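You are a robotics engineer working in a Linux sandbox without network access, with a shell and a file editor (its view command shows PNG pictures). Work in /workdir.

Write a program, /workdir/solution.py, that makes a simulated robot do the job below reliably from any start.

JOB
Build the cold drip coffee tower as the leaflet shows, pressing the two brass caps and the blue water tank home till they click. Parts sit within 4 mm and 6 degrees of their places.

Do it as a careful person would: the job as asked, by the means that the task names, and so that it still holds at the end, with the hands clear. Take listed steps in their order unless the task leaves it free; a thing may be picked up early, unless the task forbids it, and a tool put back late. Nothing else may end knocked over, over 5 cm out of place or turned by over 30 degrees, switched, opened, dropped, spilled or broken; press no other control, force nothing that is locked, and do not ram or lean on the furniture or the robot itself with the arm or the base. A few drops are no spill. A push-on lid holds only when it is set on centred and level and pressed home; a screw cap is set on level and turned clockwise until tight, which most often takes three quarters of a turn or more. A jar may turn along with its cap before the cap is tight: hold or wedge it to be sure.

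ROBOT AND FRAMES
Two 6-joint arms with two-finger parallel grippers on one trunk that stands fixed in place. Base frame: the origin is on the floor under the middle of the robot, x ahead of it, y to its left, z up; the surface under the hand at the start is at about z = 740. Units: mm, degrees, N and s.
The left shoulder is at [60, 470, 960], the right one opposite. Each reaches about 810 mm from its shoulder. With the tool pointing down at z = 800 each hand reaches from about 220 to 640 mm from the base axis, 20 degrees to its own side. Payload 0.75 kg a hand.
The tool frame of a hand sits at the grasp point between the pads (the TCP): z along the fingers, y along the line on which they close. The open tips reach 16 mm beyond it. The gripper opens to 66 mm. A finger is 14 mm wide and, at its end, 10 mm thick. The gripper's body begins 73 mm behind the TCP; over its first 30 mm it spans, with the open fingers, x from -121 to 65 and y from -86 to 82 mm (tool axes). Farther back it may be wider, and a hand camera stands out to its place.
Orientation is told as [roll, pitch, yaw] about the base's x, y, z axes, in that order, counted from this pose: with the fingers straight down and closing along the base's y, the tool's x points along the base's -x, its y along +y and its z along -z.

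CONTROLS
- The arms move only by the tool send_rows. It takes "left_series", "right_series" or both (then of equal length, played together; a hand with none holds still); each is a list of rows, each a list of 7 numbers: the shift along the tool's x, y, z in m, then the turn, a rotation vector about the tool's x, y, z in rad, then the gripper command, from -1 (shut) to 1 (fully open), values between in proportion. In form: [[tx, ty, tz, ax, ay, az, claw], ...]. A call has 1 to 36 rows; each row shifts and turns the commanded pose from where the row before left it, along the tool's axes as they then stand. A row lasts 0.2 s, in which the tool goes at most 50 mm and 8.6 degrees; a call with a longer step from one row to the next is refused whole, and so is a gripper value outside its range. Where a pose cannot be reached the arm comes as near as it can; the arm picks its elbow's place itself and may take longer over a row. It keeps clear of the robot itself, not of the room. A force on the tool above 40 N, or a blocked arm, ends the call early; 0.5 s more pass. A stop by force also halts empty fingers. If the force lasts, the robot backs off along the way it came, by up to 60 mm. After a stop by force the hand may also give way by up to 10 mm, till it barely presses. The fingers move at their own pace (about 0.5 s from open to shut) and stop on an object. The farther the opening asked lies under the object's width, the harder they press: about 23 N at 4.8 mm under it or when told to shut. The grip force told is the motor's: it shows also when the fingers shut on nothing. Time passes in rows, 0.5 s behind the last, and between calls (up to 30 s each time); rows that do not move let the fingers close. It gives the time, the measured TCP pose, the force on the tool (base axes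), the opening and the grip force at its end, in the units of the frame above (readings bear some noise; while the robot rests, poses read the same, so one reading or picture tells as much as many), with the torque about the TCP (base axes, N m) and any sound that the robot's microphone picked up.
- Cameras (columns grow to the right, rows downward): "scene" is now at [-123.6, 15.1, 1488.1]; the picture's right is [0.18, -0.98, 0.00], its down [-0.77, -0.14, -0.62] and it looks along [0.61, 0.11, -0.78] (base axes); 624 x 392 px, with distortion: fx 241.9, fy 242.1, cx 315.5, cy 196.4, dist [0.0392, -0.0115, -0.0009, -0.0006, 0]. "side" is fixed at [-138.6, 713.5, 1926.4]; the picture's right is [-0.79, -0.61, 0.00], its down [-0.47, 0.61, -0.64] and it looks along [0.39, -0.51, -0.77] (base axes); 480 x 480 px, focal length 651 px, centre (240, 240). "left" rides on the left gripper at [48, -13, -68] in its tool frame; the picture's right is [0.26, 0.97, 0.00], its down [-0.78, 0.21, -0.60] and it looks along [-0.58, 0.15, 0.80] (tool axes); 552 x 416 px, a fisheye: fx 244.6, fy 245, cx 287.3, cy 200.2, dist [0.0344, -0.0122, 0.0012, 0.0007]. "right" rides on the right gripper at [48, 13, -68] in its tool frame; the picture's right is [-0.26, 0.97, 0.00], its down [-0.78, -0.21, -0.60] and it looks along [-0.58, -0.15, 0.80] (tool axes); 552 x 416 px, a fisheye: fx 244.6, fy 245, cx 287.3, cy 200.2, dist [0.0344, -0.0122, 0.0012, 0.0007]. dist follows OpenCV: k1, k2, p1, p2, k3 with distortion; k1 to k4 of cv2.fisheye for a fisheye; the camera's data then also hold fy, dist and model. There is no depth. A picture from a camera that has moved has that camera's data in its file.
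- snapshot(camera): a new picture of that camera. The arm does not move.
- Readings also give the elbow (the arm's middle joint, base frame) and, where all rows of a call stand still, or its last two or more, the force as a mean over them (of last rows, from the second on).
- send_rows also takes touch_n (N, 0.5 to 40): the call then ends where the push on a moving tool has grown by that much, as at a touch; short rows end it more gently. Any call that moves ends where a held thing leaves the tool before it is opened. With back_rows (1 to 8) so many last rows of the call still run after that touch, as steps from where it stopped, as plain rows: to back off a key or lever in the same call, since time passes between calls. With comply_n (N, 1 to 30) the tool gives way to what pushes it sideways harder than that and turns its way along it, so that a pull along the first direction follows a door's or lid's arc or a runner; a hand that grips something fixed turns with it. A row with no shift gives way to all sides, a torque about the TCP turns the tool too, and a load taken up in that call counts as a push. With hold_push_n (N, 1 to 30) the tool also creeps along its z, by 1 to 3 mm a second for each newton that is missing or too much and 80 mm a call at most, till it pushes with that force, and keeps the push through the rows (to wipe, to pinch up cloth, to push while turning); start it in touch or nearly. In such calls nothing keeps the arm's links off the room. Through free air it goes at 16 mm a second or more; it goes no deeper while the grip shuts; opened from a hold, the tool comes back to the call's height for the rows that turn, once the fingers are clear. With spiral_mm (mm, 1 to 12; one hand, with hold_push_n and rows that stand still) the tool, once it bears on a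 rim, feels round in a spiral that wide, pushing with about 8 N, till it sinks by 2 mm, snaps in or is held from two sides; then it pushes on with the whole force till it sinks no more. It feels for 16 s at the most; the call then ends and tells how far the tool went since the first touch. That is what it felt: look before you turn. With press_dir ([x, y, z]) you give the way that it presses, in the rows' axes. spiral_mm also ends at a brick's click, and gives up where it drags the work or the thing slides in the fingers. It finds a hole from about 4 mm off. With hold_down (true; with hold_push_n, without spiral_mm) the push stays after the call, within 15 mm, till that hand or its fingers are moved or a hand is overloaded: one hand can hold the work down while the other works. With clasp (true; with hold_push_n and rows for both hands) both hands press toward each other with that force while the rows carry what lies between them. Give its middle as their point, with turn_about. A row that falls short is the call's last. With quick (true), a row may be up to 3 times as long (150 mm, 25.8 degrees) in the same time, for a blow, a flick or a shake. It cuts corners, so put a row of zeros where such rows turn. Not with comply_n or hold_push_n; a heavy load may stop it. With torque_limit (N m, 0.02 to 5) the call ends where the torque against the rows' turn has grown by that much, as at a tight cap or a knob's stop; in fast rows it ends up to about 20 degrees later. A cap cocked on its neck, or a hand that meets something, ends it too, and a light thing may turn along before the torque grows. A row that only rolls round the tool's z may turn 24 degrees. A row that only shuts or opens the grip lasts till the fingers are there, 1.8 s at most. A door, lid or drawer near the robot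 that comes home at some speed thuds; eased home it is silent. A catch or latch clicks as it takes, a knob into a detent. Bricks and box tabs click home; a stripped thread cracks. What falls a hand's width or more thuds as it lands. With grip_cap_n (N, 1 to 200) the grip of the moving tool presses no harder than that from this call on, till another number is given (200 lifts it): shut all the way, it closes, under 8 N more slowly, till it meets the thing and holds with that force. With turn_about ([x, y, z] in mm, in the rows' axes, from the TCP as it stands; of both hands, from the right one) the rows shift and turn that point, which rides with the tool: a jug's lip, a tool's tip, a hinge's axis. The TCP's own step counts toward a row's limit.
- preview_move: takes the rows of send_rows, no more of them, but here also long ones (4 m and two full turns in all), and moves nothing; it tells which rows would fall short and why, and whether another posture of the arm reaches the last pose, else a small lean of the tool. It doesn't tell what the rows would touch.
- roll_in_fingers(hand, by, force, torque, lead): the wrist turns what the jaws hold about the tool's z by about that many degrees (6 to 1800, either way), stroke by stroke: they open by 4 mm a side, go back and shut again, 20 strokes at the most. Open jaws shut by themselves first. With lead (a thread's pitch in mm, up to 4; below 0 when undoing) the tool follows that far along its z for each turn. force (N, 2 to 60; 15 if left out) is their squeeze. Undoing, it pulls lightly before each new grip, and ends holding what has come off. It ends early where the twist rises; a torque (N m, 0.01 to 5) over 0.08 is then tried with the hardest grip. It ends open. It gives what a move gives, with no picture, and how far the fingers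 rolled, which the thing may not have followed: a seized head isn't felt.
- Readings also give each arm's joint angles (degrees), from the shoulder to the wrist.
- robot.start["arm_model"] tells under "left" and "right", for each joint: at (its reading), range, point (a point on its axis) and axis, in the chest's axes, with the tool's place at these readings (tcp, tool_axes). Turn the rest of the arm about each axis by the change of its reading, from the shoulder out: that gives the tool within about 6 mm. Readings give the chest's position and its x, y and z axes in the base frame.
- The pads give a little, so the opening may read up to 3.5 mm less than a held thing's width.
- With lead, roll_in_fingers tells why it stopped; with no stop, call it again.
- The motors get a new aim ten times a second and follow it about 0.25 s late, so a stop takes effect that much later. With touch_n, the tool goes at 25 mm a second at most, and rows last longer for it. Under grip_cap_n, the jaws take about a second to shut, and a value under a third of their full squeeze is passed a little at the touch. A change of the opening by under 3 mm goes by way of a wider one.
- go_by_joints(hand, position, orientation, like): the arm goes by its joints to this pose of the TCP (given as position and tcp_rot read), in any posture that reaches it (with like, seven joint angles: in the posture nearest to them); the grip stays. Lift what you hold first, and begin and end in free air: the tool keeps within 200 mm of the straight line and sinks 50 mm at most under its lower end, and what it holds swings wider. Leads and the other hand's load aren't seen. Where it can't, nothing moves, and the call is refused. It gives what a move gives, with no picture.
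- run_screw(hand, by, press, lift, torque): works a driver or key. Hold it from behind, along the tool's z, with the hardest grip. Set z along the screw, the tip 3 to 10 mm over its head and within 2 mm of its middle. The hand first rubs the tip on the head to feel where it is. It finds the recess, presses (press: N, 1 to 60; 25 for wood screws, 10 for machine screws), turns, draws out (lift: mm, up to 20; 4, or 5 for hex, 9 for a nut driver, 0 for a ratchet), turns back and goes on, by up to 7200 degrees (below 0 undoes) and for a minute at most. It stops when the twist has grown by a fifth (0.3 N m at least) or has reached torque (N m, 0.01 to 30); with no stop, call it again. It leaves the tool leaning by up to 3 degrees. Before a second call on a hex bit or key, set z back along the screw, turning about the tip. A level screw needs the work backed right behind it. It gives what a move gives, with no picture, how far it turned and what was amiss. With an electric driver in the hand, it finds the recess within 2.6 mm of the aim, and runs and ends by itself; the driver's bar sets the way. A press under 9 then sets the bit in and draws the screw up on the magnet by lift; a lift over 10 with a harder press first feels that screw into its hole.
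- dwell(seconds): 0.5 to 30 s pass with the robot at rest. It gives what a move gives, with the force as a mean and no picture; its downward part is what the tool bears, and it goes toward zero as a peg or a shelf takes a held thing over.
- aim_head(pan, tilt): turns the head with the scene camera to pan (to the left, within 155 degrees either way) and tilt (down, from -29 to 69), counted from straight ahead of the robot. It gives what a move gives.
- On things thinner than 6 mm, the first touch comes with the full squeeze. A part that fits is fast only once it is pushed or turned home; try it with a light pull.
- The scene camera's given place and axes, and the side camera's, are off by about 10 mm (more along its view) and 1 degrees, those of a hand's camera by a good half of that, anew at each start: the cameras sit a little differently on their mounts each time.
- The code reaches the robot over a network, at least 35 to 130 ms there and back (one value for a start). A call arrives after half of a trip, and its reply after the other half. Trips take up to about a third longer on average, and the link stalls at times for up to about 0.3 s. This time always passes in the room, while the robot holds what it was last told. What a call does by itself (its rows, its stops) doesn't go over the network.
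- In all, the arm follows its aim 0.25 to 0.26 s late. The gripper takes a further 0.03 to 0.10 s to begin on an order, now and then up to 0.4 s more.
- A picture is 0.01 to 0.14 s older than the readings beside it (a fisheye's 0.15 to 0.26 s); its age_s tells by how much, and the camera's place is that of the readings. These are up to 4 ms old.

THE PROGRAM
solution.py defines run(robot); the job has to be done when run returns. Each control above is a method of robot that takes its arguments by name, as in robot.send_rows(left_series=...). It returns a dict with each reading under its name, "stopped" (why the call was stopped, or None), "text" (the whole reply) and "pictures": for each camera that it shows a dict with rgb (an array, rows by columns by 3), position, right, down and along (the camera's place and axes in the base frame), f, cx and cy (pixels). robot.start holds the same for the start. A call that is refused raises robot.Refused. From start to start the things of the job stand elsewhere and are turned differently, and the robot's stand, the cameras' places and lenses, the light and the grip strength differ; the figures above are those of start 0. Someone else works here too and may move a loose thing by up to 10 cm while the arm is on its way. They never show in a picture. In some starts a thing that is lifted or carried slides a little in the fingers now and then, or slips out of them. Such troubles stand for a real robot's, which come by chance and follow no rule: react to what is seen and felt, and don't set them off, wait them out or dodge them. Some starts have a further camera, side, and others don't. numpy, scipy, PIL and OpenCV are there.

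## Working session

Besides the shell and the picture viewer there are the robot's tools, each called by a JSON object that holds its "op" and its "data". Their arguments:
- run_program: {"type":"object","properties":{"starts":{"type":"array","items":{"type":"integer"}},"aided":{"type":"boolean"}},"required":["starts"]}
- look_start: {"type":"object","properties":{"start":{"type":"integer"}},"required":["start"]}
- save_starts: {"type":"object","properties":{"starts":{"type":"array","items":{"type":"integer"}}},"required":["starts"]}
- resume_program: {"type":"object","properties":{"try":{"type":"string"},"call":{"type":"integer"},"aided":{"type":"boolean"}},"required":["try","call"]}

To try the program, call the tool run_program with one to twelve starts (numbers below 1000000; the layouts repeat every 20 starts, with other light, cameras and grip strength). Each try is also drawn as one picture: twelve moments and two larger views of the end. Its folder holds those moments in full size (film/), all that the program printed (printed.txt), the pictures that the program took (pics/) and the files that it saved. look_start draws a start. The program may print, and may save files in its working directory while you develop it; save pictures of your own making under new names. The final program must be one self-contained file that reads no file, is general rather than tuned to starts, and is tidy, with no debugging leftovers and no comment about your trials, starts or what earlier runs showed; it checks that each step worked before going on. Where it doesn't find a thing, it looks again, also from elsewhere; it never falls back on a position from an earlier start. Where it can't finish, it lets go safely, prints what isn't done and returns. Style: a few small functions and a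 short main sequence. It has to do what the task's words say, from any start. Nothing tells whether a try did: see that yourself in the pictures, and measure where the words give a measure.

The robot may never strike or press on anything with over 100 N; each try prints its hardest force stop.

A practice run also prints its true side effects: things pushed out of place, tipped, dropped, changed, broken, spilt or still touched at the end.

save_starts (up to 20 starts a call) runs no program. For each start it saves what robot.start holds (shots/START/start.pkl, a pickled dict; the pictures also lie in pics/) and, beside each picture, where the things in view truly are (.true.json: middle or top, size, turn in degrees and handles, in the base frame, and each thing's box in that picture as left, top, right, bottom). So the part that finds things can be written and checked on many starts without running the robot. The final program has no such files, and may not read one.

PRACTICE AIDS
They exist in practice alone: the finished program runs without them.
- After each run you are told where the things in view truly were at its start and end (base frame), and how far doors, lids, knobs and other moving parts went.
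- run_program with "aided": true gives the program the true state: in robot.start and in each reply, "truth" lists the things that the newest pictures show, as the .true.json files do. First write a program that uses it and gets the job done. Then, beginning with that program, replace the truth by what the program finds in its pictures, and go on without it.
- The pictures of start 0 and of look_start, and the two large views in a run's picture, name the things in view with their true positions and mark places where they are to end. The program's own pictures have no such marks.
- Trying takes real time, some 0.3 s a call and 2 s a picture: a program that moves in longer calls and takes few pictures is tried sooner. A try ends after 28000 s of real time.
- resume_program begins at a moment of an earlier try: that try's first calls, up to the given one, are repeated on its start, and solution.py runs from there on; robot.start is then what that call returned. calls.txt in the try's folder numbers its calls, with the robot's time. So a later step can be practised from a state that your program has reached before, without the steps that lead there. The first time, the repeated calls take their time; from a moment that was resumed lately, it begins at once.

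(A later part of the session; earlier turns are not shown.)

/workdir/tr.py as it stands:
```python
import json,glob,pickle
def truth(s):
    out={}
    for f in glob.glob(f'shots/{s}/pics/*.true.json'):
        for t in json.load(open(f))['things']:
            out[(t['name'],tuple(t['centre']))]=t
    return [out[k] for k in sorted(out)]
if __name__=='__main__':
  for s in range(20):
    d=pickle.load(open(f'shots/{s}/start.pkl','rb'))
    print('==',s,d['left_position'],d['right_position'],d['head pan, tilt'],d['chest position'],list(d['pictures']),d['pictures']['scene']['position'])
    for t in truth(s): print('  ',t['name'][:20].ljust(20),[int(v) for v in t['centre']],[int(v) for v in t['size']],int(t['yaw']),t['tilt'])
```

View /workdir/v/leaf.png

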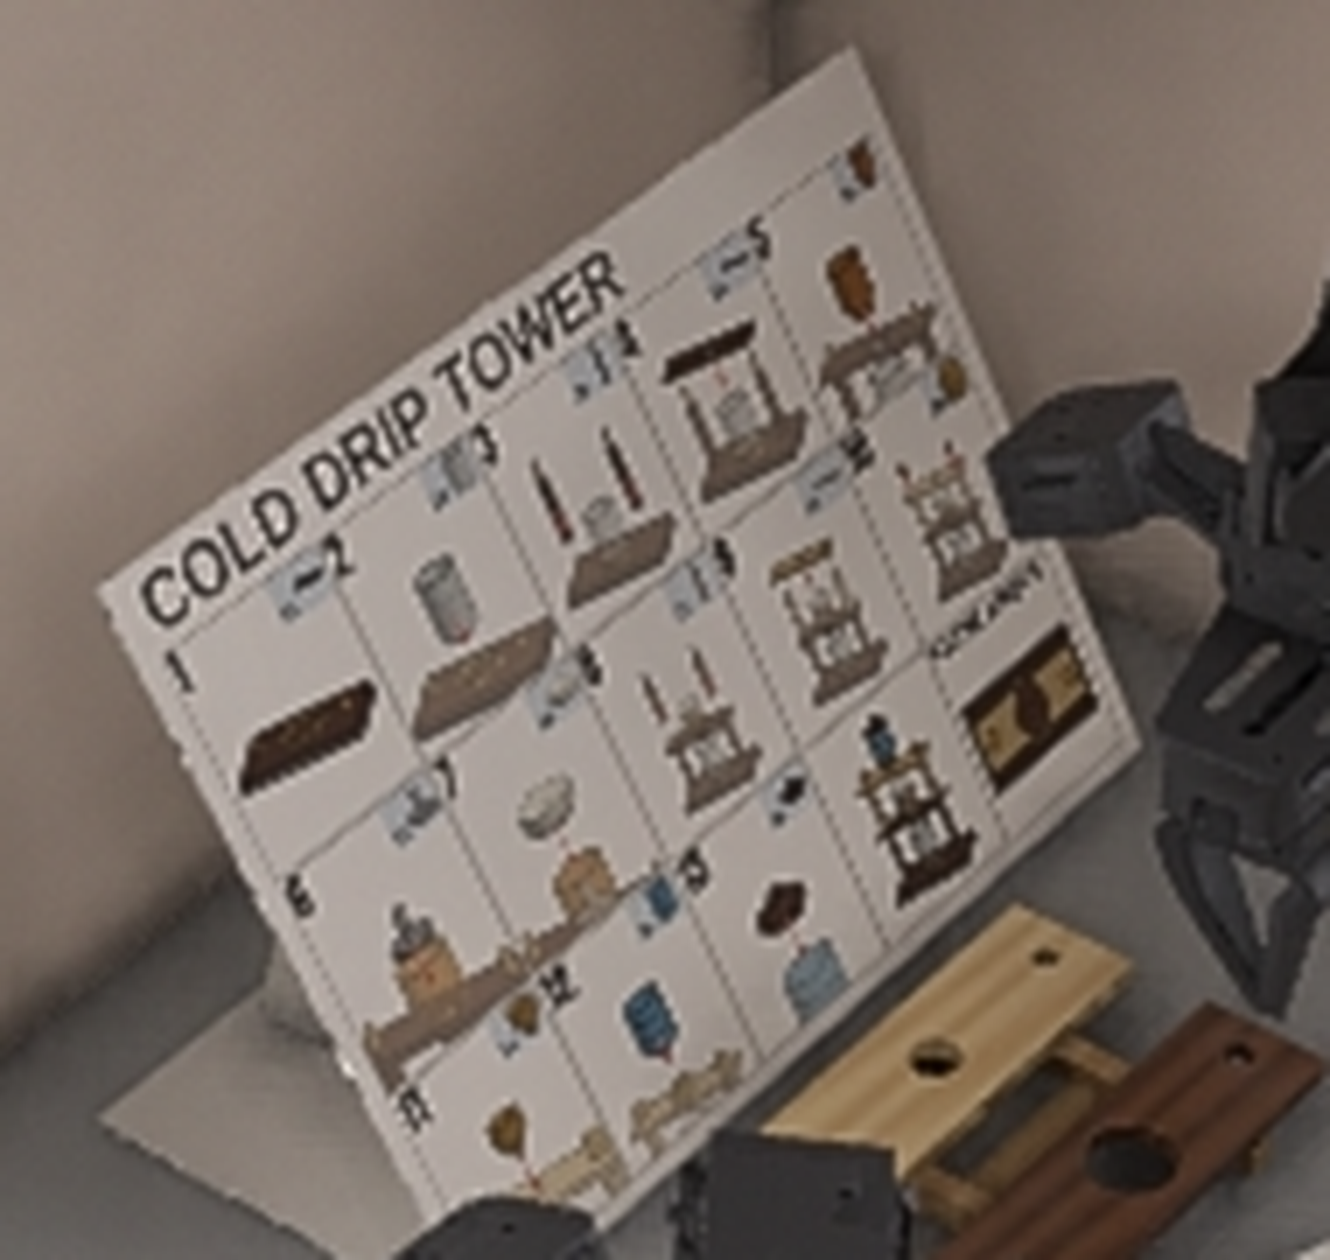

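View /workdir/v/sc0.png

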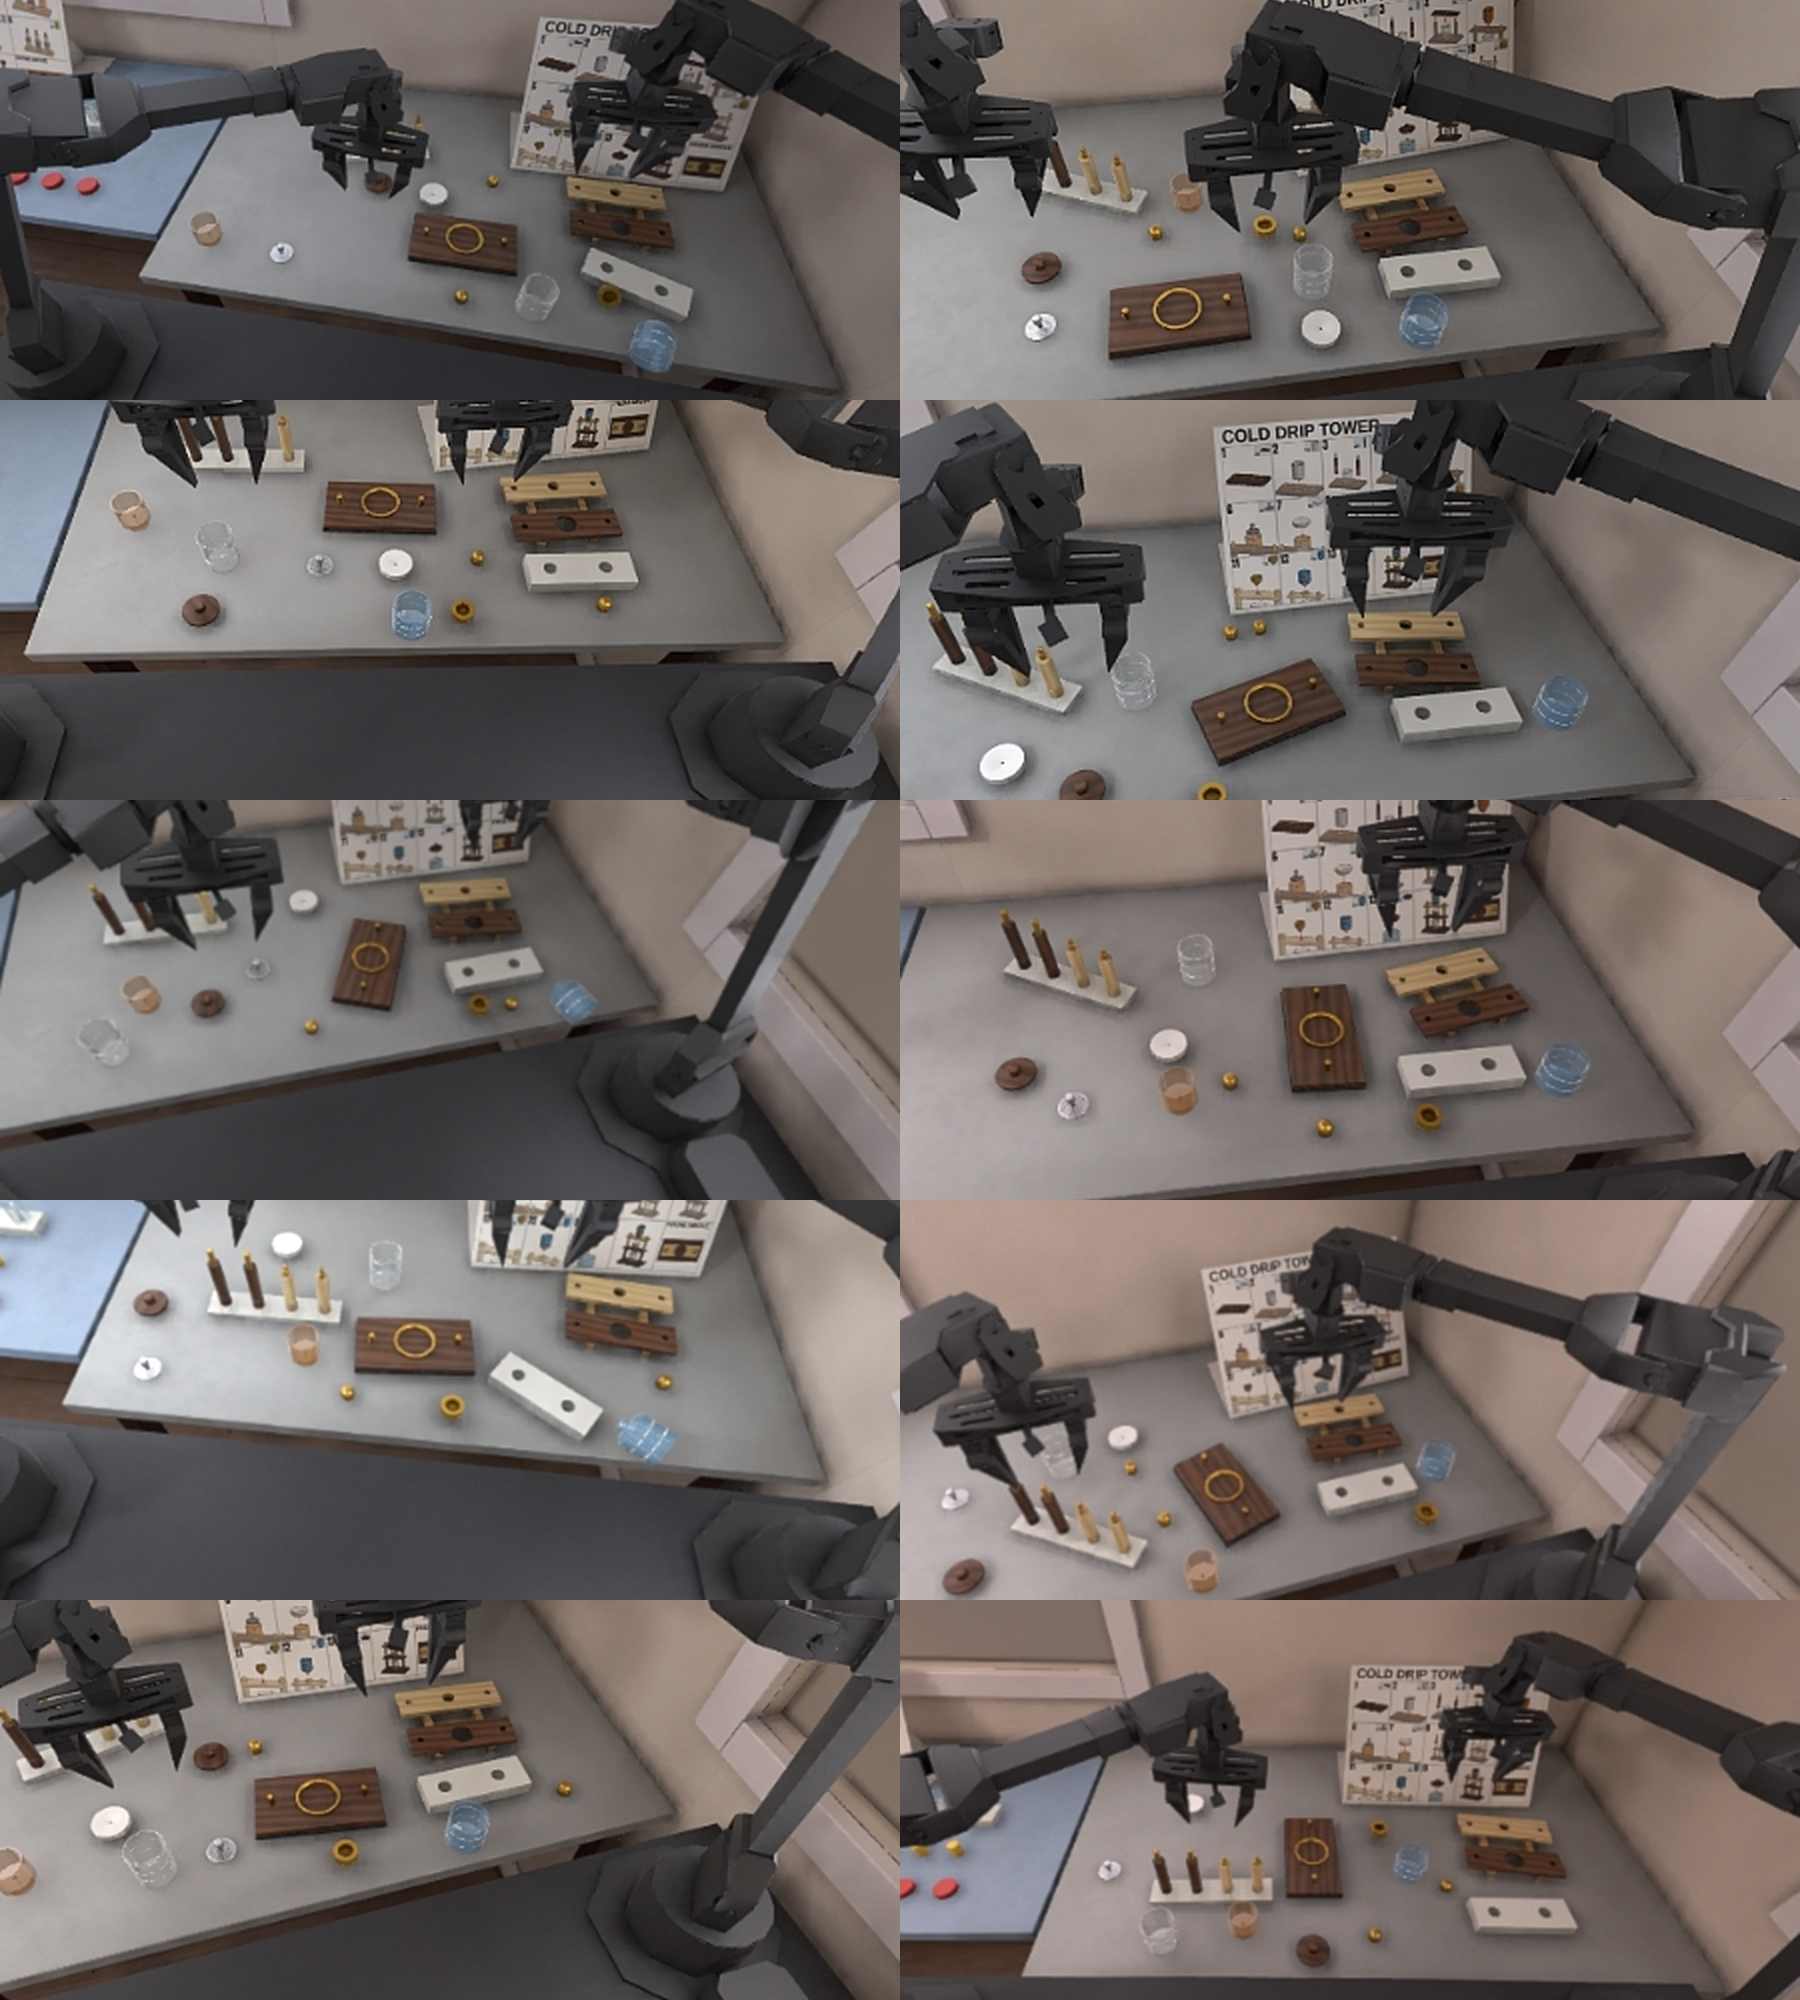

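```bash
cd /workdir; python3 tr.py | tail -n +188
```

```text
== 11 [322.8, 144.5, 1019.2] [378.9, -176.2, 983.9] [0.5, 50.1] [-0.1, -0.1, 959.9] ['scene', 'right', 'left', 'side'] [-1.2040e+02  7.0000e-01  1.4904e+03]
   amber coffee funnel  [392, 388, 770] [52, 52, 60] 90 0
   blue water tank      [628, -228, 776] [58, 58, 72] -101 0
   brass drip nozzle    [450, -249, 757] [36, 36, 34] -76 0
   brass post cap       [402, -183, 750] [22, 22, 20] 104 0
   brass post cap       [451, -169, 750] [22, 22, 20] -67 0
   coffee tower base    [431, -59, 759] [200, 110, 38] 176 0
   dark tower post      [650, 230, 811] [21, 21, 119] -106 0
   dark tower post      [666, 286, 811] [21, 21, 119] -106 0
   dark tower shelf     [538, -414, 758] [180, 56, 9] -90 0
   pale tower post      [618, 119, 802] [21, 21, 100] -106 0
   pale tower post      [634, 174, 802] [21, 21, 100] -106 0
   pale tower shelf     [628, -415, 758] [180, 56, 9] -90 0
   small glass beaker   [618, -138, 775] [56, 56, 70] 136 0
   steel filter disc    [483, 352, 754] [43, 43, 28] 35 0
   white drip dish      [592, -13, 748] [55, 55, 17] -21 0
   wooden tank lid      [470, 184, 753] [58, 58, 26] 73 0
== 12 [319.6, 153.4, 1050.0] [332.5, -122.2, 1044.4] [-8.4, 48.1] [0.0, -0.2, 960.1] ['scene', 'right', 'left', 'side'] [-119.2  -13.  1493.4]
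   amber coffee funnel  [574, 29, 770] [52, 52, 60] 34 0
   blue water tank      [349, -211, 776] [58, 58, 72] -65 0
   brass drip nozzle    [507, -165, 757] [36, 36, 34] 76 0
   brass post cap       [355, -465, 750] [22, 22, 20] 113 0
   brass post cap       [451, -151, 750] [22, 22, 20] -63 0
   coffee tower base    [400, 14, 759] [200, 110, 38] -130 0
   dark tower post      [527, 308, 811] [21, 21, 119] -90 0
   dark tower post      [527, 366, 811] [21, 21, 119] -90 0
   dark tower shelf     [503, -321, 758] [180, 56, 9] -95 0
   pale tower post      [526, 192, 802] [21, 21, 100] -90 0
   pale tower post      [526, 250, 802] [21, 21, 100] -90 0
   pale tower shelf     [593, -329, 758] [180, 56, 9] -95 0
   small glass beaker   [665, 59, 775] [56, 56, 70] -82 0
   steel filter disc    [340, 428, 754] [43, 43, 28] 94 0
   white drip dish      [354, 238, 748] [55, 55, 17] 85 0
   wooden tank lid      [675, 165, 753] [58, 58, 26] -6 0
== 13 [336.3, 705.0, 1008.9] [362.1, -209.2, 989.8] [-1.6, 50.3] [-0.1, 0.0, 959.9] ['scene', 'right', 'left', 'side'] [-120.6   -2.4 1490.1]
   amber coffee funnel  [444, 178, 770] [52, 52, 60] -9 0
   blue water tank      [297, -445, 776] [58, 58, 72] 16 0
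   brass drip nozzle    [464, -249, 757] [36, 36, 34] 175 0
   brass post cap       [342, -194, 750] [22, 22, 20] 31 0
   brass post cap       [421, -186, 750] [22, 22, 20] 63 0
   coffee tower base    [426, -82, 759] [200, 110, 38] -10 0
   dark tower post      [549, 211, 811] [21, 21, 119] -98 0
   dark tower post      [557, 268, 811] [21, 21, 119] -98 0
   dark tower shelf     [504, -398, 758] [180, 56, 9] -97 0
   pale tower post      [534, 96, 802] [21, 21, 100] -98 0
   pale tower post      [542, 153, 802] [21, 21, 100] -98 0
   pale tower shelf     [593, -409, 758] [180, 56, 9] -97 0
   small glass beaker   [374, 60, 775] [56, 56, 70] -136 0
   steel filter disc    [431, 284, 754] [43, 43, 28] -17 0
   white drip dish      [662, 179, 748] [55, 55, 17] 12 0
   wooden tank lid      [604, 380, 753] [58, 58, 26] -121 0
== 14 [313.0, 167.0, 1063.1] [371.8, -192.0, 997.1] [6.0, 44.4] [0.1, 0.0, 959.9] ['scene', 'right', 'left', 'side'] [-114.9    9.7 1499.3]
   amber coffee funnel  [383, 279, 770] [52, 52, 60] 36 0
   blue water tank      [312, -373, 776] [58, 58, 72] -23 0
   brass drip nozzle    [553, -198, 757] [36, 36, 34] 20 0
   brass post cap       [290, -188, 750] [22, 22, 20] -75 0
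   brass post cap       [336, -215, 750] [22, 22, 20] 61 0
   coffee tower base    [422, -30, 759] [200, 110, 38] 142 0
   dark tower post      [556, 269, 811] [21, 21, 119] -90 0
   dark tower post      [556, 327, 811] [21, 21, 119] -90 0
   dark tower shelf     [482, -367, 758] [180, 56, 9] -84 0
   pale tower post      [556, 153, 802] [21, 21, 100] -90 0
   pale tower post      [556, 211, 802] [21, 21, 100] -90 0
   pale tower shelf     [572, -359, 758] [180, 56, 9] -84 0
   small glass beaker   [429, 132, 775] [56, 56, 70] 141 0
   steel filter disc    [484, 289, 754] [43, 43, 28] 17 0
   white drip dish      [448, 403, 748] [55, 55, 17] 163 0
   wooden tank lid      [650, 247, 753] [58, 58, 26] 72 0
== 15 [343.3, 86.1, 1038.0] [415.8, -274.1, 1046.5] [-12.4, 52.4] [0.0, -0.0, 960.1] ['scene', 'right', 'left', 'side'] [-125.   -18.1 1487. ]
   amber coffee funnel  [544, 40, 770] [52, 52, 60] 17 0
   blue water tank      [395, -476, 776] [58, 58, 72] -13 0
   brass drip nozzle    [336, -147, 757] [36, 36, 34] 15 0
   brass post cap       [289, -361, 750] [22, 22, 20] -148 0
   brass post cap       [340, -207, 750] [22, 22, 20] 48 0
   coffee tower base    [476, -115, 759] [200, 110, 38] -89 0
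   dark tower post      [509, 332, 811] [21, 21, 119] -73 0
   dark tower post      [525, 277, 811] [21, 21, 119] -73 0
   dark tower shelf     [489, -374, 758] [180, 56, 9] -91 0
   pale tower post      [542, 221, 802] [21, 21, 100] -73 0
   pale tower post      [558, 166, 802] [21, 21, 100] -73 0
   pale tower shelf     [579, -376, 758] [180, 56, 9] -91 0
   small glass beaker   [357, 126, 775] [56, 56, 70] 83 0
   steel filter disc    [398, 41, 754] [43, 43, 28] -168 0
   white drip dish      [695, 205, 748] [55, 55, 17] -155 0
   wooden tank lid      [454, 424, 753] [58, 58, 26] 78 0
== 16 [322.1, 721.4, 1011.3] [319.6, -152.3, 1037.5] [-13.5, 42.9] [0.1, 0.0, 960.0] ['scene', 'right', 'left', 'side'] [-115.6  -22.  1501.8]
   amber coffee funnel  [512, -13, 770] [52, 52, 60] -66 0
   blue water tank      [290, -383, 776] [58, 58, 72] -142 0
   brass drip nozzle    [366, -208, 757] [36, 36, 34] -122 0
   brass post cap       [459, -204, 750] [22, 22, 20] -75 0
   brass post cap       [586, -79, 750] [22, 22, 20] 131 0
   coffee tower base    [366, -6, 759] [200, 110, 38] 106 0
   dark tower post      [556, 269, 811] [21, 21, 119] -90 0
   dark tower post      [556, 327, 811] [21, 21, 119] -90 0
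   dark tower shelf     [493, -334, 758] [180, 56, 9] -69 0
   pale tower post      [556, 153, 802] [21, 21, 100] -90 0
   pale tower post      [556, 211, 802] [21, 21, 100] -90 0
   pale tower shelf     [578, -303, 758] [180, 56, 9] -69 0
   small glass beaker   [401, 187, 775] [56, 56, 70] 157 0
   steel filter disc    [679, 181, 754] [43, 43, 28] 96 0
   white drip dish      [600, 53, 748] [55, 55, 17] -3 0
   wooden tank lid      [440, 303, 753] [58, 58, 26] -55 0
== 17 [327.1, 137.2, 1050.3] [328.8, -131.4, 1056.6] [2.4, 53.8] [-0.0, -0.2, 959.9] ['scene', 'right', 'left', 'side'] [-124.9    3.4 1484.9]
   amber coffee funnel  [402, 274, 770] [52, 52, 60] 119 0
   blue water tank      [326, -409, 776] [58, 58, 72] -38 0
   brass drip nozzle    [339, 29, 757] [36, 36, 34] 7 0
   brass post cap       [424, -231, 750] [22, 22, 20] 8 0
   brass post cap       [604, 5, 750] [22, 22, 20] 170 0
   coffee tower base    [500, -135, 759] [200, 110, 38] -180 0
   dark tower post      [657, 242, 811] [21, 21, 119] -73 0
   dark tower post      [674, 187, 811] [21, 21, 119] -73 0
   dark tower shelf     [497, -353, 758] [180, 56, 9] -91 0
   pale tower post      [691, 131, 802] [21, 21, 100] -73 0
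   pale tower post      [708, 76, 802] [21, 21, 100] -73 0
   pale tower shelf     [587, -354, 758] [180, 56, 9] -91 0
   small glass beaker   [321, -118, 775] [56, 56, 70] 83 0
   steel filter disc    [528, 173, 754] [43, 43, 28] 35 0
   white drip dish      [294, 311, 748] [55, 55, 17] -18 0
   wooden tank lid      [654, 427, 753] [58, 58, 26] 44 0
== 18 [351.8, 686.3, 1020.4] [263.2, -121.2, 1071.0] [-6.0, 57.5] [-0.2, -0.0, 959.9] ['scene', 'right', 'left', 'side'] [-129.9   -8.2 1479.8]
   amber coffee funnel  [410, 77, 770] [52, 52, 60] -83 0
   blue water tank      [326, -364, 773] [58, 58, 72] 93 39
   brass drip nozzle    [411, -528, 757] [36, 36, 34] 18 0
   brass post cap       [284, -371, 750] [22, 22, 20] 105 0
   brass post cap       [321, -276, 750] [22, 22, 20] -6 0
   coffee tower base    [446, -71, 759] [200, 110, 38] 14 0
   dark tower post      [638, 144, 811] [21, 21, 119] -94 0
   dark tower post      [642, 202, 811] [21, 21, 119] -94 0
   dark tower shelf     [490, -395, 758] [180, 56, 9] -87 0
   pale tower post      [629, 29, 802] [21, 21, 100] -94 0
   pale tower post      [634, 86, 802] [21, 21, 100] -94 0
   pale tower shelf     [580, -390, 758] [180, 56, 9] -87 0
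   small glass beaker   [422, 350, 775] [56, 56, 70] -96 0
   steel filter disc    [347, 298, 754] [43, 43, 28] -8 0
   white drip dish      [653, 299, 748] [55, 55, 17] -124 0
   wooden tank lid      [550, 86, 753] [58, 58, 26] 95 0
== 19 [326.2, 138.2, 1022.4] [262.2, -124.1, 1082.4] [-5.9, 59.7] [0.2, 0.0, 960.1] ['scene', 'right', 'left', 'side'] [-132.8   -7.6 1476.8]
   amber coffee funnel  [637, 6, 770] [52, 52, 60] 56 0
   blue water tank      [314, -129, 776] [58, 58, 72] -63 0
   brass drip nozzle    [297, -491, 757] [36, 36, 34] -175 0
   brass post cap       [542, -145, 750] [22, 22, 20] 39 0
   brass post cap       [583, -190, 750] [22, 22, 20] 106 0
   coffee tower base    [444, -105, 759] [200, 110, 38] -89 0
   dark tower post      [540, 239, 811] [21, 21, 119] -88 0
   dark tower post      [541, 181, 811] [21, 21, 119] -88 0
   dark tower shelf     [476, -368, 758] [180, 56, 9] -90 0
   pale tower post      [543, 123, 802] [21, 21, 100] -88 0
   pale tower post      [545, 65, 802] [21, 21, 100] -88 0
   pale tower shelf     [566, -368, 758] [180, 56, 9] -90 0
   small glass beaker   [321, 34, 775] [56, 56, 70] -157 0
   steel filter disc    [589, 343, 754] [43, 43, 28] -9 0
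   white drip dish      [449, 73, 748] [55, 55, 17] 130 0
   wooden tank lid      [666, 135, 753] [58, 58, 26] 42 0
```

{"op": "look_start", "data": {"start": 18}}

```text
t: 0.0
left_position: [351.8, 686.3, 1020.4]
left_tcp_rot: [-1.2, 1.6, 0.0]
left_force: [-0.1, -0.1, -0.3]
left_moment: [0.03, 0.0, 0.03]
left_opening: 66.2
left_grip_force: 0.0
left_joint angles: [-36.6, 2.5, 0.0, 94.5, 0.0, 85.0, -36.6]
left_elbow: [119.2, 513.9, 1255.3]
right_position: [263.2, -121.2, 1071.0]
right_tcp_rot: [-0.6, 0.3, 0.1]
right_force: [0.1, -0.3, 0.1]
right_moment: [-0.01, -0.01, -0.02]
right_opening: 65.7
right_grip_force: 0.0
right_joint angles: [59.8, 9.3, 0.0, 76.0, 0.0, 95.3, 59.6]
right_elbow: [115.3, -379.0, 1245.5]
chest position: [-0.2, -0.0, 959.9]
chest axes: [[1.0, 0.0, 0.0], [0.0, 1.0, 0.0], [0.0, 0.0, 1.0]]
head pan, tilt: [-6.0, 57.5]
pictures: runs/002_start18/pics/000_scene.png, runs/002_start18/pics/000_right.png, runs/002_start18/pics/000_left.png, runs/002_start18/pics/000_side.png
```

```bash
cd /workdir; python3 -c "
from PIL import Image
W=Image.new('RGB',(3*552,2*416))
for i,s in enumerate([1,4,6,9,18,11]):
    W.paste(Image.open(f'shots/{s}/pics/000_right.png'),((i%3)*552,(i//3)*416))
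W.save('v/a.png')
"; cat shots/18/pics/000_right.true.json | head -c 1500
```

```text
{"time_s": 0.0, "things": [{"name": "coffee tower base", "centre": [446.0, -71.0, 759.0], "size": [200.0, 110.0, 38.0], "yaw": 14.0, "tilt": 0, "foot_top_z": [740.0, 778.0], "box": [293, 103, 388, 218]}, {"name": "dark tower post", "centre": [642.0, 202.0, 811.0], "size": [21.0, 21.0, 119.0], "yaw": -94.0, "tilt": 0, "foot_top_z": [752.0, 871.0]}, {"name": "pale tower post", "centre": [634.0, 86.0, 802.0], "size": [21.0, 21.0, 100.0], "yaw": -94.0, "tilt": 0, "foot_top_z": [752.0, 852.0], "box": [414, 221, 442, 260]}, {"name": "dark tower post", "centre": [638.0, 144.0, 811.0], "size": [21.0, 21.0, 119.0], "yaw": -94.0, "tilt": 0, "foot_top_z": [752.0, 871.0], "box": [436, 217, 469, 263]}, {"name": "pale tower post", "centre": [629.0, 29.0, 802.0], "size": [21.0, 21.0, 100.0], "yaw": -94.0, "tilt": 0, "foot_top_z": [752.0, 852.0], "box": [392, 225, 417, 265]}, {"name": "dark tower shelf", "centre": [490.0, -395.0, 758.0], "size": [180.0, 56.0, 9.0], "yaw": -87.0, "tilt": 0, "foot_top_z": [754.0, 763.0], "box": [169, 201, 239, 243]}, {"name": "pale tower shelf", "centre": [580.0, -390.0, 758.0], "size": [180.0, 56.0, 9.0], "yaw": -87.0, "tilt": 0, "foot_top_z": [754.0, 763.0], "box": [214, 233, 255, 262]}, {"name": "small glass beaker", "centre": [422.0, 350.0, 775.0], "size": [56.0, 56.0, 70.0], "yaw": -96.0, "tilt": 0, "foot_top_z": [740.0, 810.0], "box": [511, 107, 548, 131]}, {"name": "amber coffee funnel", "centre": [410.0, 77.0, 770.0], "size": [52.0, 52.0, 60.0], "yaw":
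```

View /workdir/v/a.png

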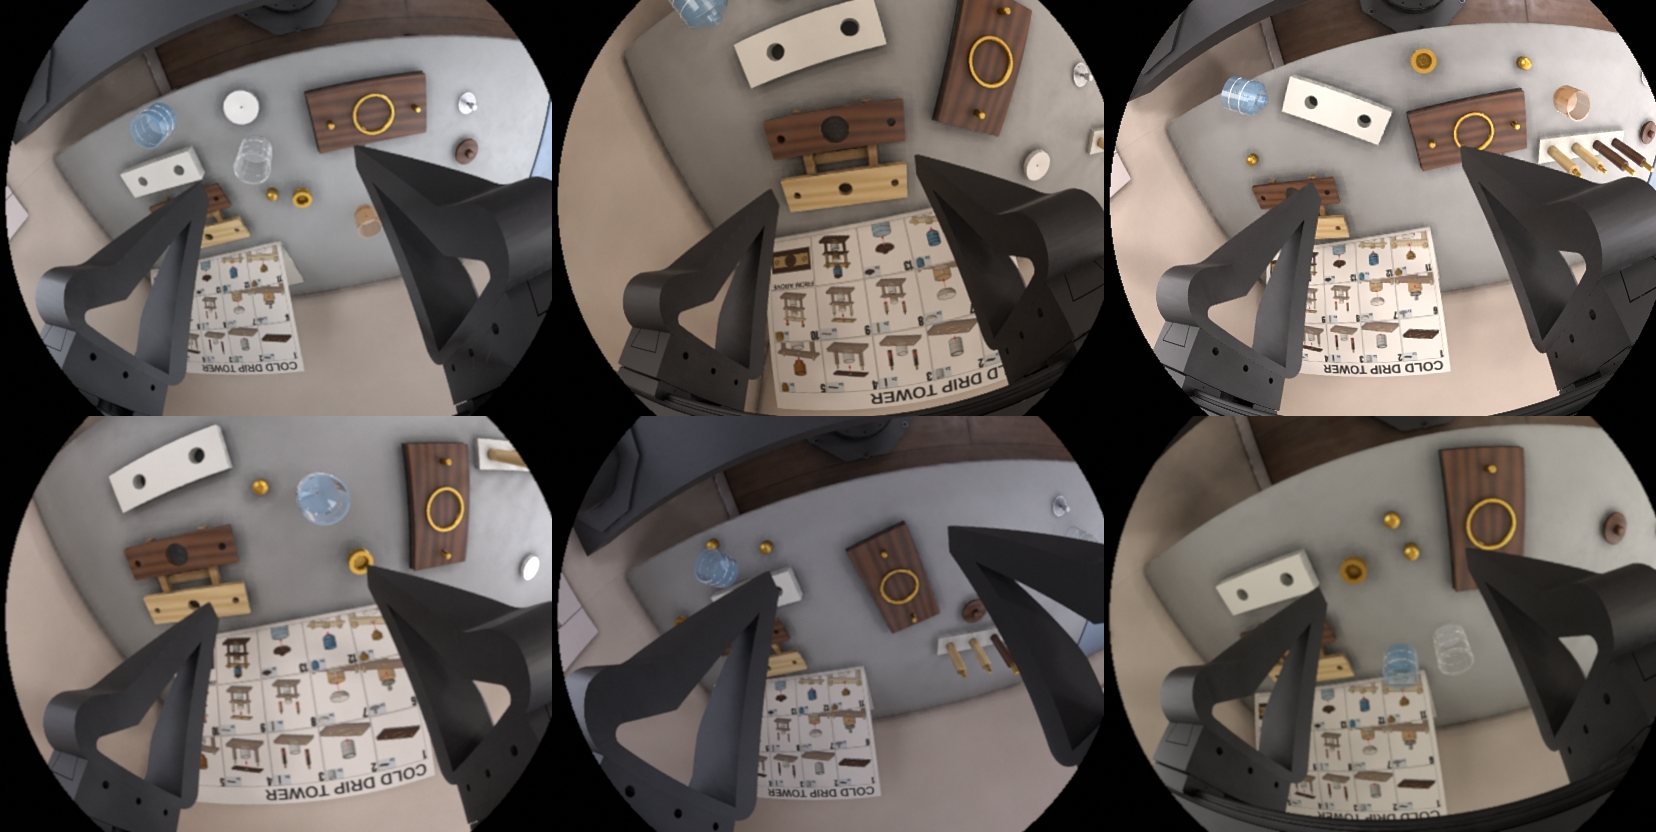

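```bash
cd /workdir; cat > solution.py <<'E'
import numpy as np, os, sys, time, pickle
from scipy.spatial.transform import Rotation as Rot
R0=np.diag([-1.,1,-1])
def rot(rpy): return Rot.from_euler('xyz',rpy,degrees=True).as_matrix()@R0
def run(robot):
    print(os.getcwd(), os.path.exists('/workdir/tr.py'), [m for m in dir(robot) if not m.startswith('_')])
    st={'r':robot.start}
    def pose(h): return np.array(st['r'][h+'_position']),rot(st['r'][h+'_tcp_rot'])
    def go(h,p,rpy,g=1.0,**k):
        p0,Ra=pose(h); Rb=rot(rpy); p=np.array(p,float)
        rv=Rot.from_matrix(Ra.T@Rb).as_rotvec()
        n=int(max(np.linalg.norm(p-p0)/30,np.degrees(np.linalg.norm(rv))/6))+1
        rows=[];R=Ra
        for i in range(n):
            rows.append([*(R.T@(p-p0)/n/1000),*(rv/n),g]); R=R@Rot.from_rotvec(rv/n).as_matrix()
        t=time.time()
        st['r']=r=robot.send_rows(**{h+'_series':rows},**k)
        print(h,p,rpy,'->',r[h+'_position'],r[h+'_tcp_rot'],r[h+'_force'],r['t'],r['stopped'],list(r.get('pictures',{})),round(time.time()-t,2))
        return r
    def snap(c):
        r=robot.snapshot(camera=c); return r
    r=go('right',[450,-250,1000],[0,0,0]); print(r['text'])
    go('right',[450,-250,1000],[0,0,0])
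    go('right',[450,-250,1000],[0,0,0])
    go('right',[590,-290,990],[0,-25,0]); r=snap('right'); print(r['text'], r.keys())
    go('right',[620,-330,950],[0,-25,0]); snap('right')
    go('right',[620,-260,950],[0,-25,0]); snap('right')
    go('right',[620,-190,950],[0,-25,0]); snap('right')
    go('right',[620,-190,880],[0,-25,0]); snap('right')
    go('right',[620,-260,880],[0,-25,0]); snap('right')
    go('right',[620,-330,880],[0,-25,0]); snap('right')
    go('right',[450,-250,1000],[0,0,0])
E
```

```text
(no output)
```

{"op": "run_program", "data": {"starts": [1], "aided": true}}

```text
start 1: the program ran to its end; ended at 16 s after 18 calls; force stops 0; side effects: none; picture: runs/003_start1/film.png
truly, at the start (base frame, mm): coffee tower base middle [369.0, 48.0, 759.0], turned -89.0 degrees; dark tower post middle [684.0, 285.0, 811.0], turned -115.0 degrees; pale tower post middle [635.0, 179.0, 802.0], turned -115.0 degrees; dark tower post middle [660.0, 232.0, 811.0], turned -115.0 degrees; pale tower post middle [611.0, 127.0, 802.0], turned -115.0 degrees; dark tower shelf middle [472.0, -329.0, 758.0], turned -85.0 degrees; pale tower shelf middle [562.0, -321.0, 758.0], turned -85.0 degrees; small glass beaker middle [395.0, -154.0, 775.0], turned -90.0 degrees; amber coffee funnel middle [586.0, 22.0, 770.0], turned 172.0 degrees; steel filter disc middle [379.0, 245.0, 754.0], turned -4.0 degrees; white drip dish middle [314.0, -152.0, 748.0], turned -92.0 degrees; brass drip nozzle middle [502.0, -97.0, 757.0], turned 140.0 degrees; wooden tank lid middle [482.0, 254.0, 753.0], turned 80.0 degrees; brass post cap middle [530.0, 79.0, 750.0], turned 172.0 degrees; brass post cap middle [493.0, -153.0, 750.0], turned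 77.0 degrees; blue water tank middle [287.0, -288.0, 776.0], turned -41.0 degrees
truly, at the end (base frame, mm): coffee tower base middle [369.0, 48.0, 759.0], turned -89.0 degrees; dark tower post middle [684.0, 285.0, 811.0], turned -115.0 degrees; pale tower post middle [635.0, 179.0, 802.0], turned -115.0 degrees; dark tower post middle [660.0, 232.0, 811.0], turned -115.0 degrees; pale tower post middle [611.0, 127.0, 802.0], turned -115.0 degrees; dark tower shelf middle [472.0, -329.0, 758.0], turned -85.0 degrees; pale tower shelf middle [562.0, -321.0, 758.0], turned -85.0 degrees; small glass beaker middle [395.0, -154.0, 775.0], turned -90.0 degrees; amber coffee funnel middle [586.0, 22.0, 770.0], turned 172.0 degrees; steel filter disc middle [379.0, 245.0, 754.0], turned -4.0 degrees; white drip dish middle [314.0, -152.0, 748.0], turned -92.0 degrees; brass drip nozzle middle [502.0, -97.0, 757.0], turned 140.0 degrees; wooden tank lid middle [482.0, 254.0, 753.0], turned 80.0 degrees; brass post cap middle [530.0, 79.0, 750.0], turned 172.0 degrees; brass post cap middle [493.0, -153.0, 750.0], turned 77.0 degrees; blue water tank middle [287.0, -288.0, 776.0], turned -41.0 degrees
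/workdir/runs/003_start1 True ['Refused', 'start']
right [ 450. -250. 1000.] [0, 0, 0] -> [446.9, -250.6, 1001.6] [0.3, 0.5, 0.2] [-7.6, -4.3, -1.8] 2.4 None [] 1.07
t: 2.4
left_position: [298.6, 191.7, 1085.6]
left_tcp_rot: [0.5, 0.2, -0.1]
left_force: [1.3, 0.3, 0.0]
left_moment: [0.0, 0.1, 0.01]
left_opening: 66.0
left_grip_force: 0.0
left_joint angles: [49.4, 1.9, 0.0, 82.8, -0.1, 95.8, 49.3]
left_elbow: [105.0, 416.9, 1258.3]
right_position: [446.9, -250.6, 1001.6]
right_tcp_rot: [0.3, 0.5, 0.2]
right_force: [-7.6, -4.3, -1.8]
right_moment: [-0.2, 0.25, -0.03]
right_opening: 66.0
right_grip_force: 0.1
right_joint angles: [29.4, 17.5, 0.0, 77.7, 0.5, 85.2, 29.0]
right_elbow: [191.1, -398.2, 1230.5]
right joints allow a turn about the tool's z of: [140.0, -200.0]
chest position: [0.3, 0.2, 960.0]
chest axes: [[1.0, 0.0, 0.0], [0.0, 1.0, 0.0], [0.0, 0.0, 1.0]]
head pan, tilt: [-8.6, 48.5]
right [ 450. -250. 1000.] [0, 0, 0] -> [451.2, -250.1, 1000.2] [0.4, 0.1, -0.2] [-7.6, -4.0, -2.3] 3.3 None [] 0.57
right [ 450. -250. 1000.] [0, 0, 0] -> [451.7, -249.9, 1000.3] [0.4, 0.0, -0.2] [-1.3, -0.7, 1.9] 4.1 None [] 0.39
right [ 590. -290.  990.] [0, -25, 0] -> [585.2, -288.0, 990.5] [-0.1, -24.5, 0.2] [-9.5, -3.3, -2.4] 5.7 None [] 0.66
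taken dict_keys(['stopped', 'text', 'taken', 'truth', 'pictures'])
right [ 620. -330.  950.] [0, -25, 0] -> [624.9, -327.9, 952.2] [0.0, -25.8, 0.1] [-2.8, -1.0, 1.0] 7.2 None [] 0.6
right [ 620. -260.  950.] [0, -25, 0] -> [618.9, -264.4, 948.3] [0.0, -25.2, 0.0] [-12.2, -5.6, -1.1] 8.4 None [] 0.55
right [ 620. -190.  950.] [0, -25, 0] -> [621.0, -188.7, 950.1] [0.0, -24.7, 0.1] [-13.6, -7.2, -3.8] 9.7 None [] 0.51
right [ 620. -190.  880.] [0, -25, 0] -> [621.2, -188.6, 884.0] [0.2, -25.0, -0.1] [2.0, 1.1, 3.3] 11.0 None [] 0.53
right [ 620. -260.  880.] [0, -25, 0] -> [617.2, -260.6, 856.4] [-1.4, -23.2, 0.5] [12.8, 6.5, -2.6] 12.3 None [] 0.56
right [ 620. -330.  880.] [0, -25, 0] -> [620.0, -330.7, 879.0] [0.4, -25.0, -0.4] [11.9, 4.4, -1.3] 13.6 None [] 0.54
right [ 450. -250. 1000.] [0, 0, 0] -> [448.6, -252.9, 998.4] [-0.5, -0.6, 0.4] [-0.7, 0.0, -5.4] 15.9 None [] 0.88
```

```bash
cd /workdir/runs/003_start1; ls . pics; cat calls.txt | cut -c1-400; python3 -c "
from PIL import Image
import glob
fs=sorted(glob.glob('pics/*_right.png'))
print(fs)
W=Image.new('RGB',(3*828,2*624))
for i,f in enumerate(fs[-6:]):
    W.paste(Image.open(f).rotate(180).resize((828,624),Image.LANCZOS),((i%3)*828,(i//3)*624))
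W.save('/workdir/v/a.png')
"
```

```text
.:
calls.txt
film
film.png
pics
printed.txt
solution.py

pics:
000_left.json
000_left.png
000_right.json
000_right.png
000_scene.json
000_scene.png
000_side.json
000_side.png
006_right.json
006_right.png
008_right.json
008_right.png
010_right.json
010_right.png
012_right.json
012_right.png
015_right.json
015_right.png
017_right.json
017_right.png
019_right.json
019_right.png
1 2.4 s send_rows
2 3.3 s send_rows
3 4.1 s send_rows
4 5.7 s send_rows
5 5.7 s snapshot
6 7.2 s send_rows
7 7.2 s snapshot
8 8.4 s send_rows
9 8.5 s snapshot
10 9.7 s send_rows
11 9.8 s snapshot
12 11.0 s send_rows
13 11.1 s snapshot
14 12.3 s send_rows
15 12.4 s snapshot
16 13.6 s send_rows
17 13.7 s snapshot
18 15.9 s send_rows
['pics/000_right.png', 'pics/006_right.png', 'pics/008_right.png', 'pics/010_right.png', 'pics/012_right.png', 'pics/015_right.png', 'pics/017_right.png', 'pics/019_right.png']
```

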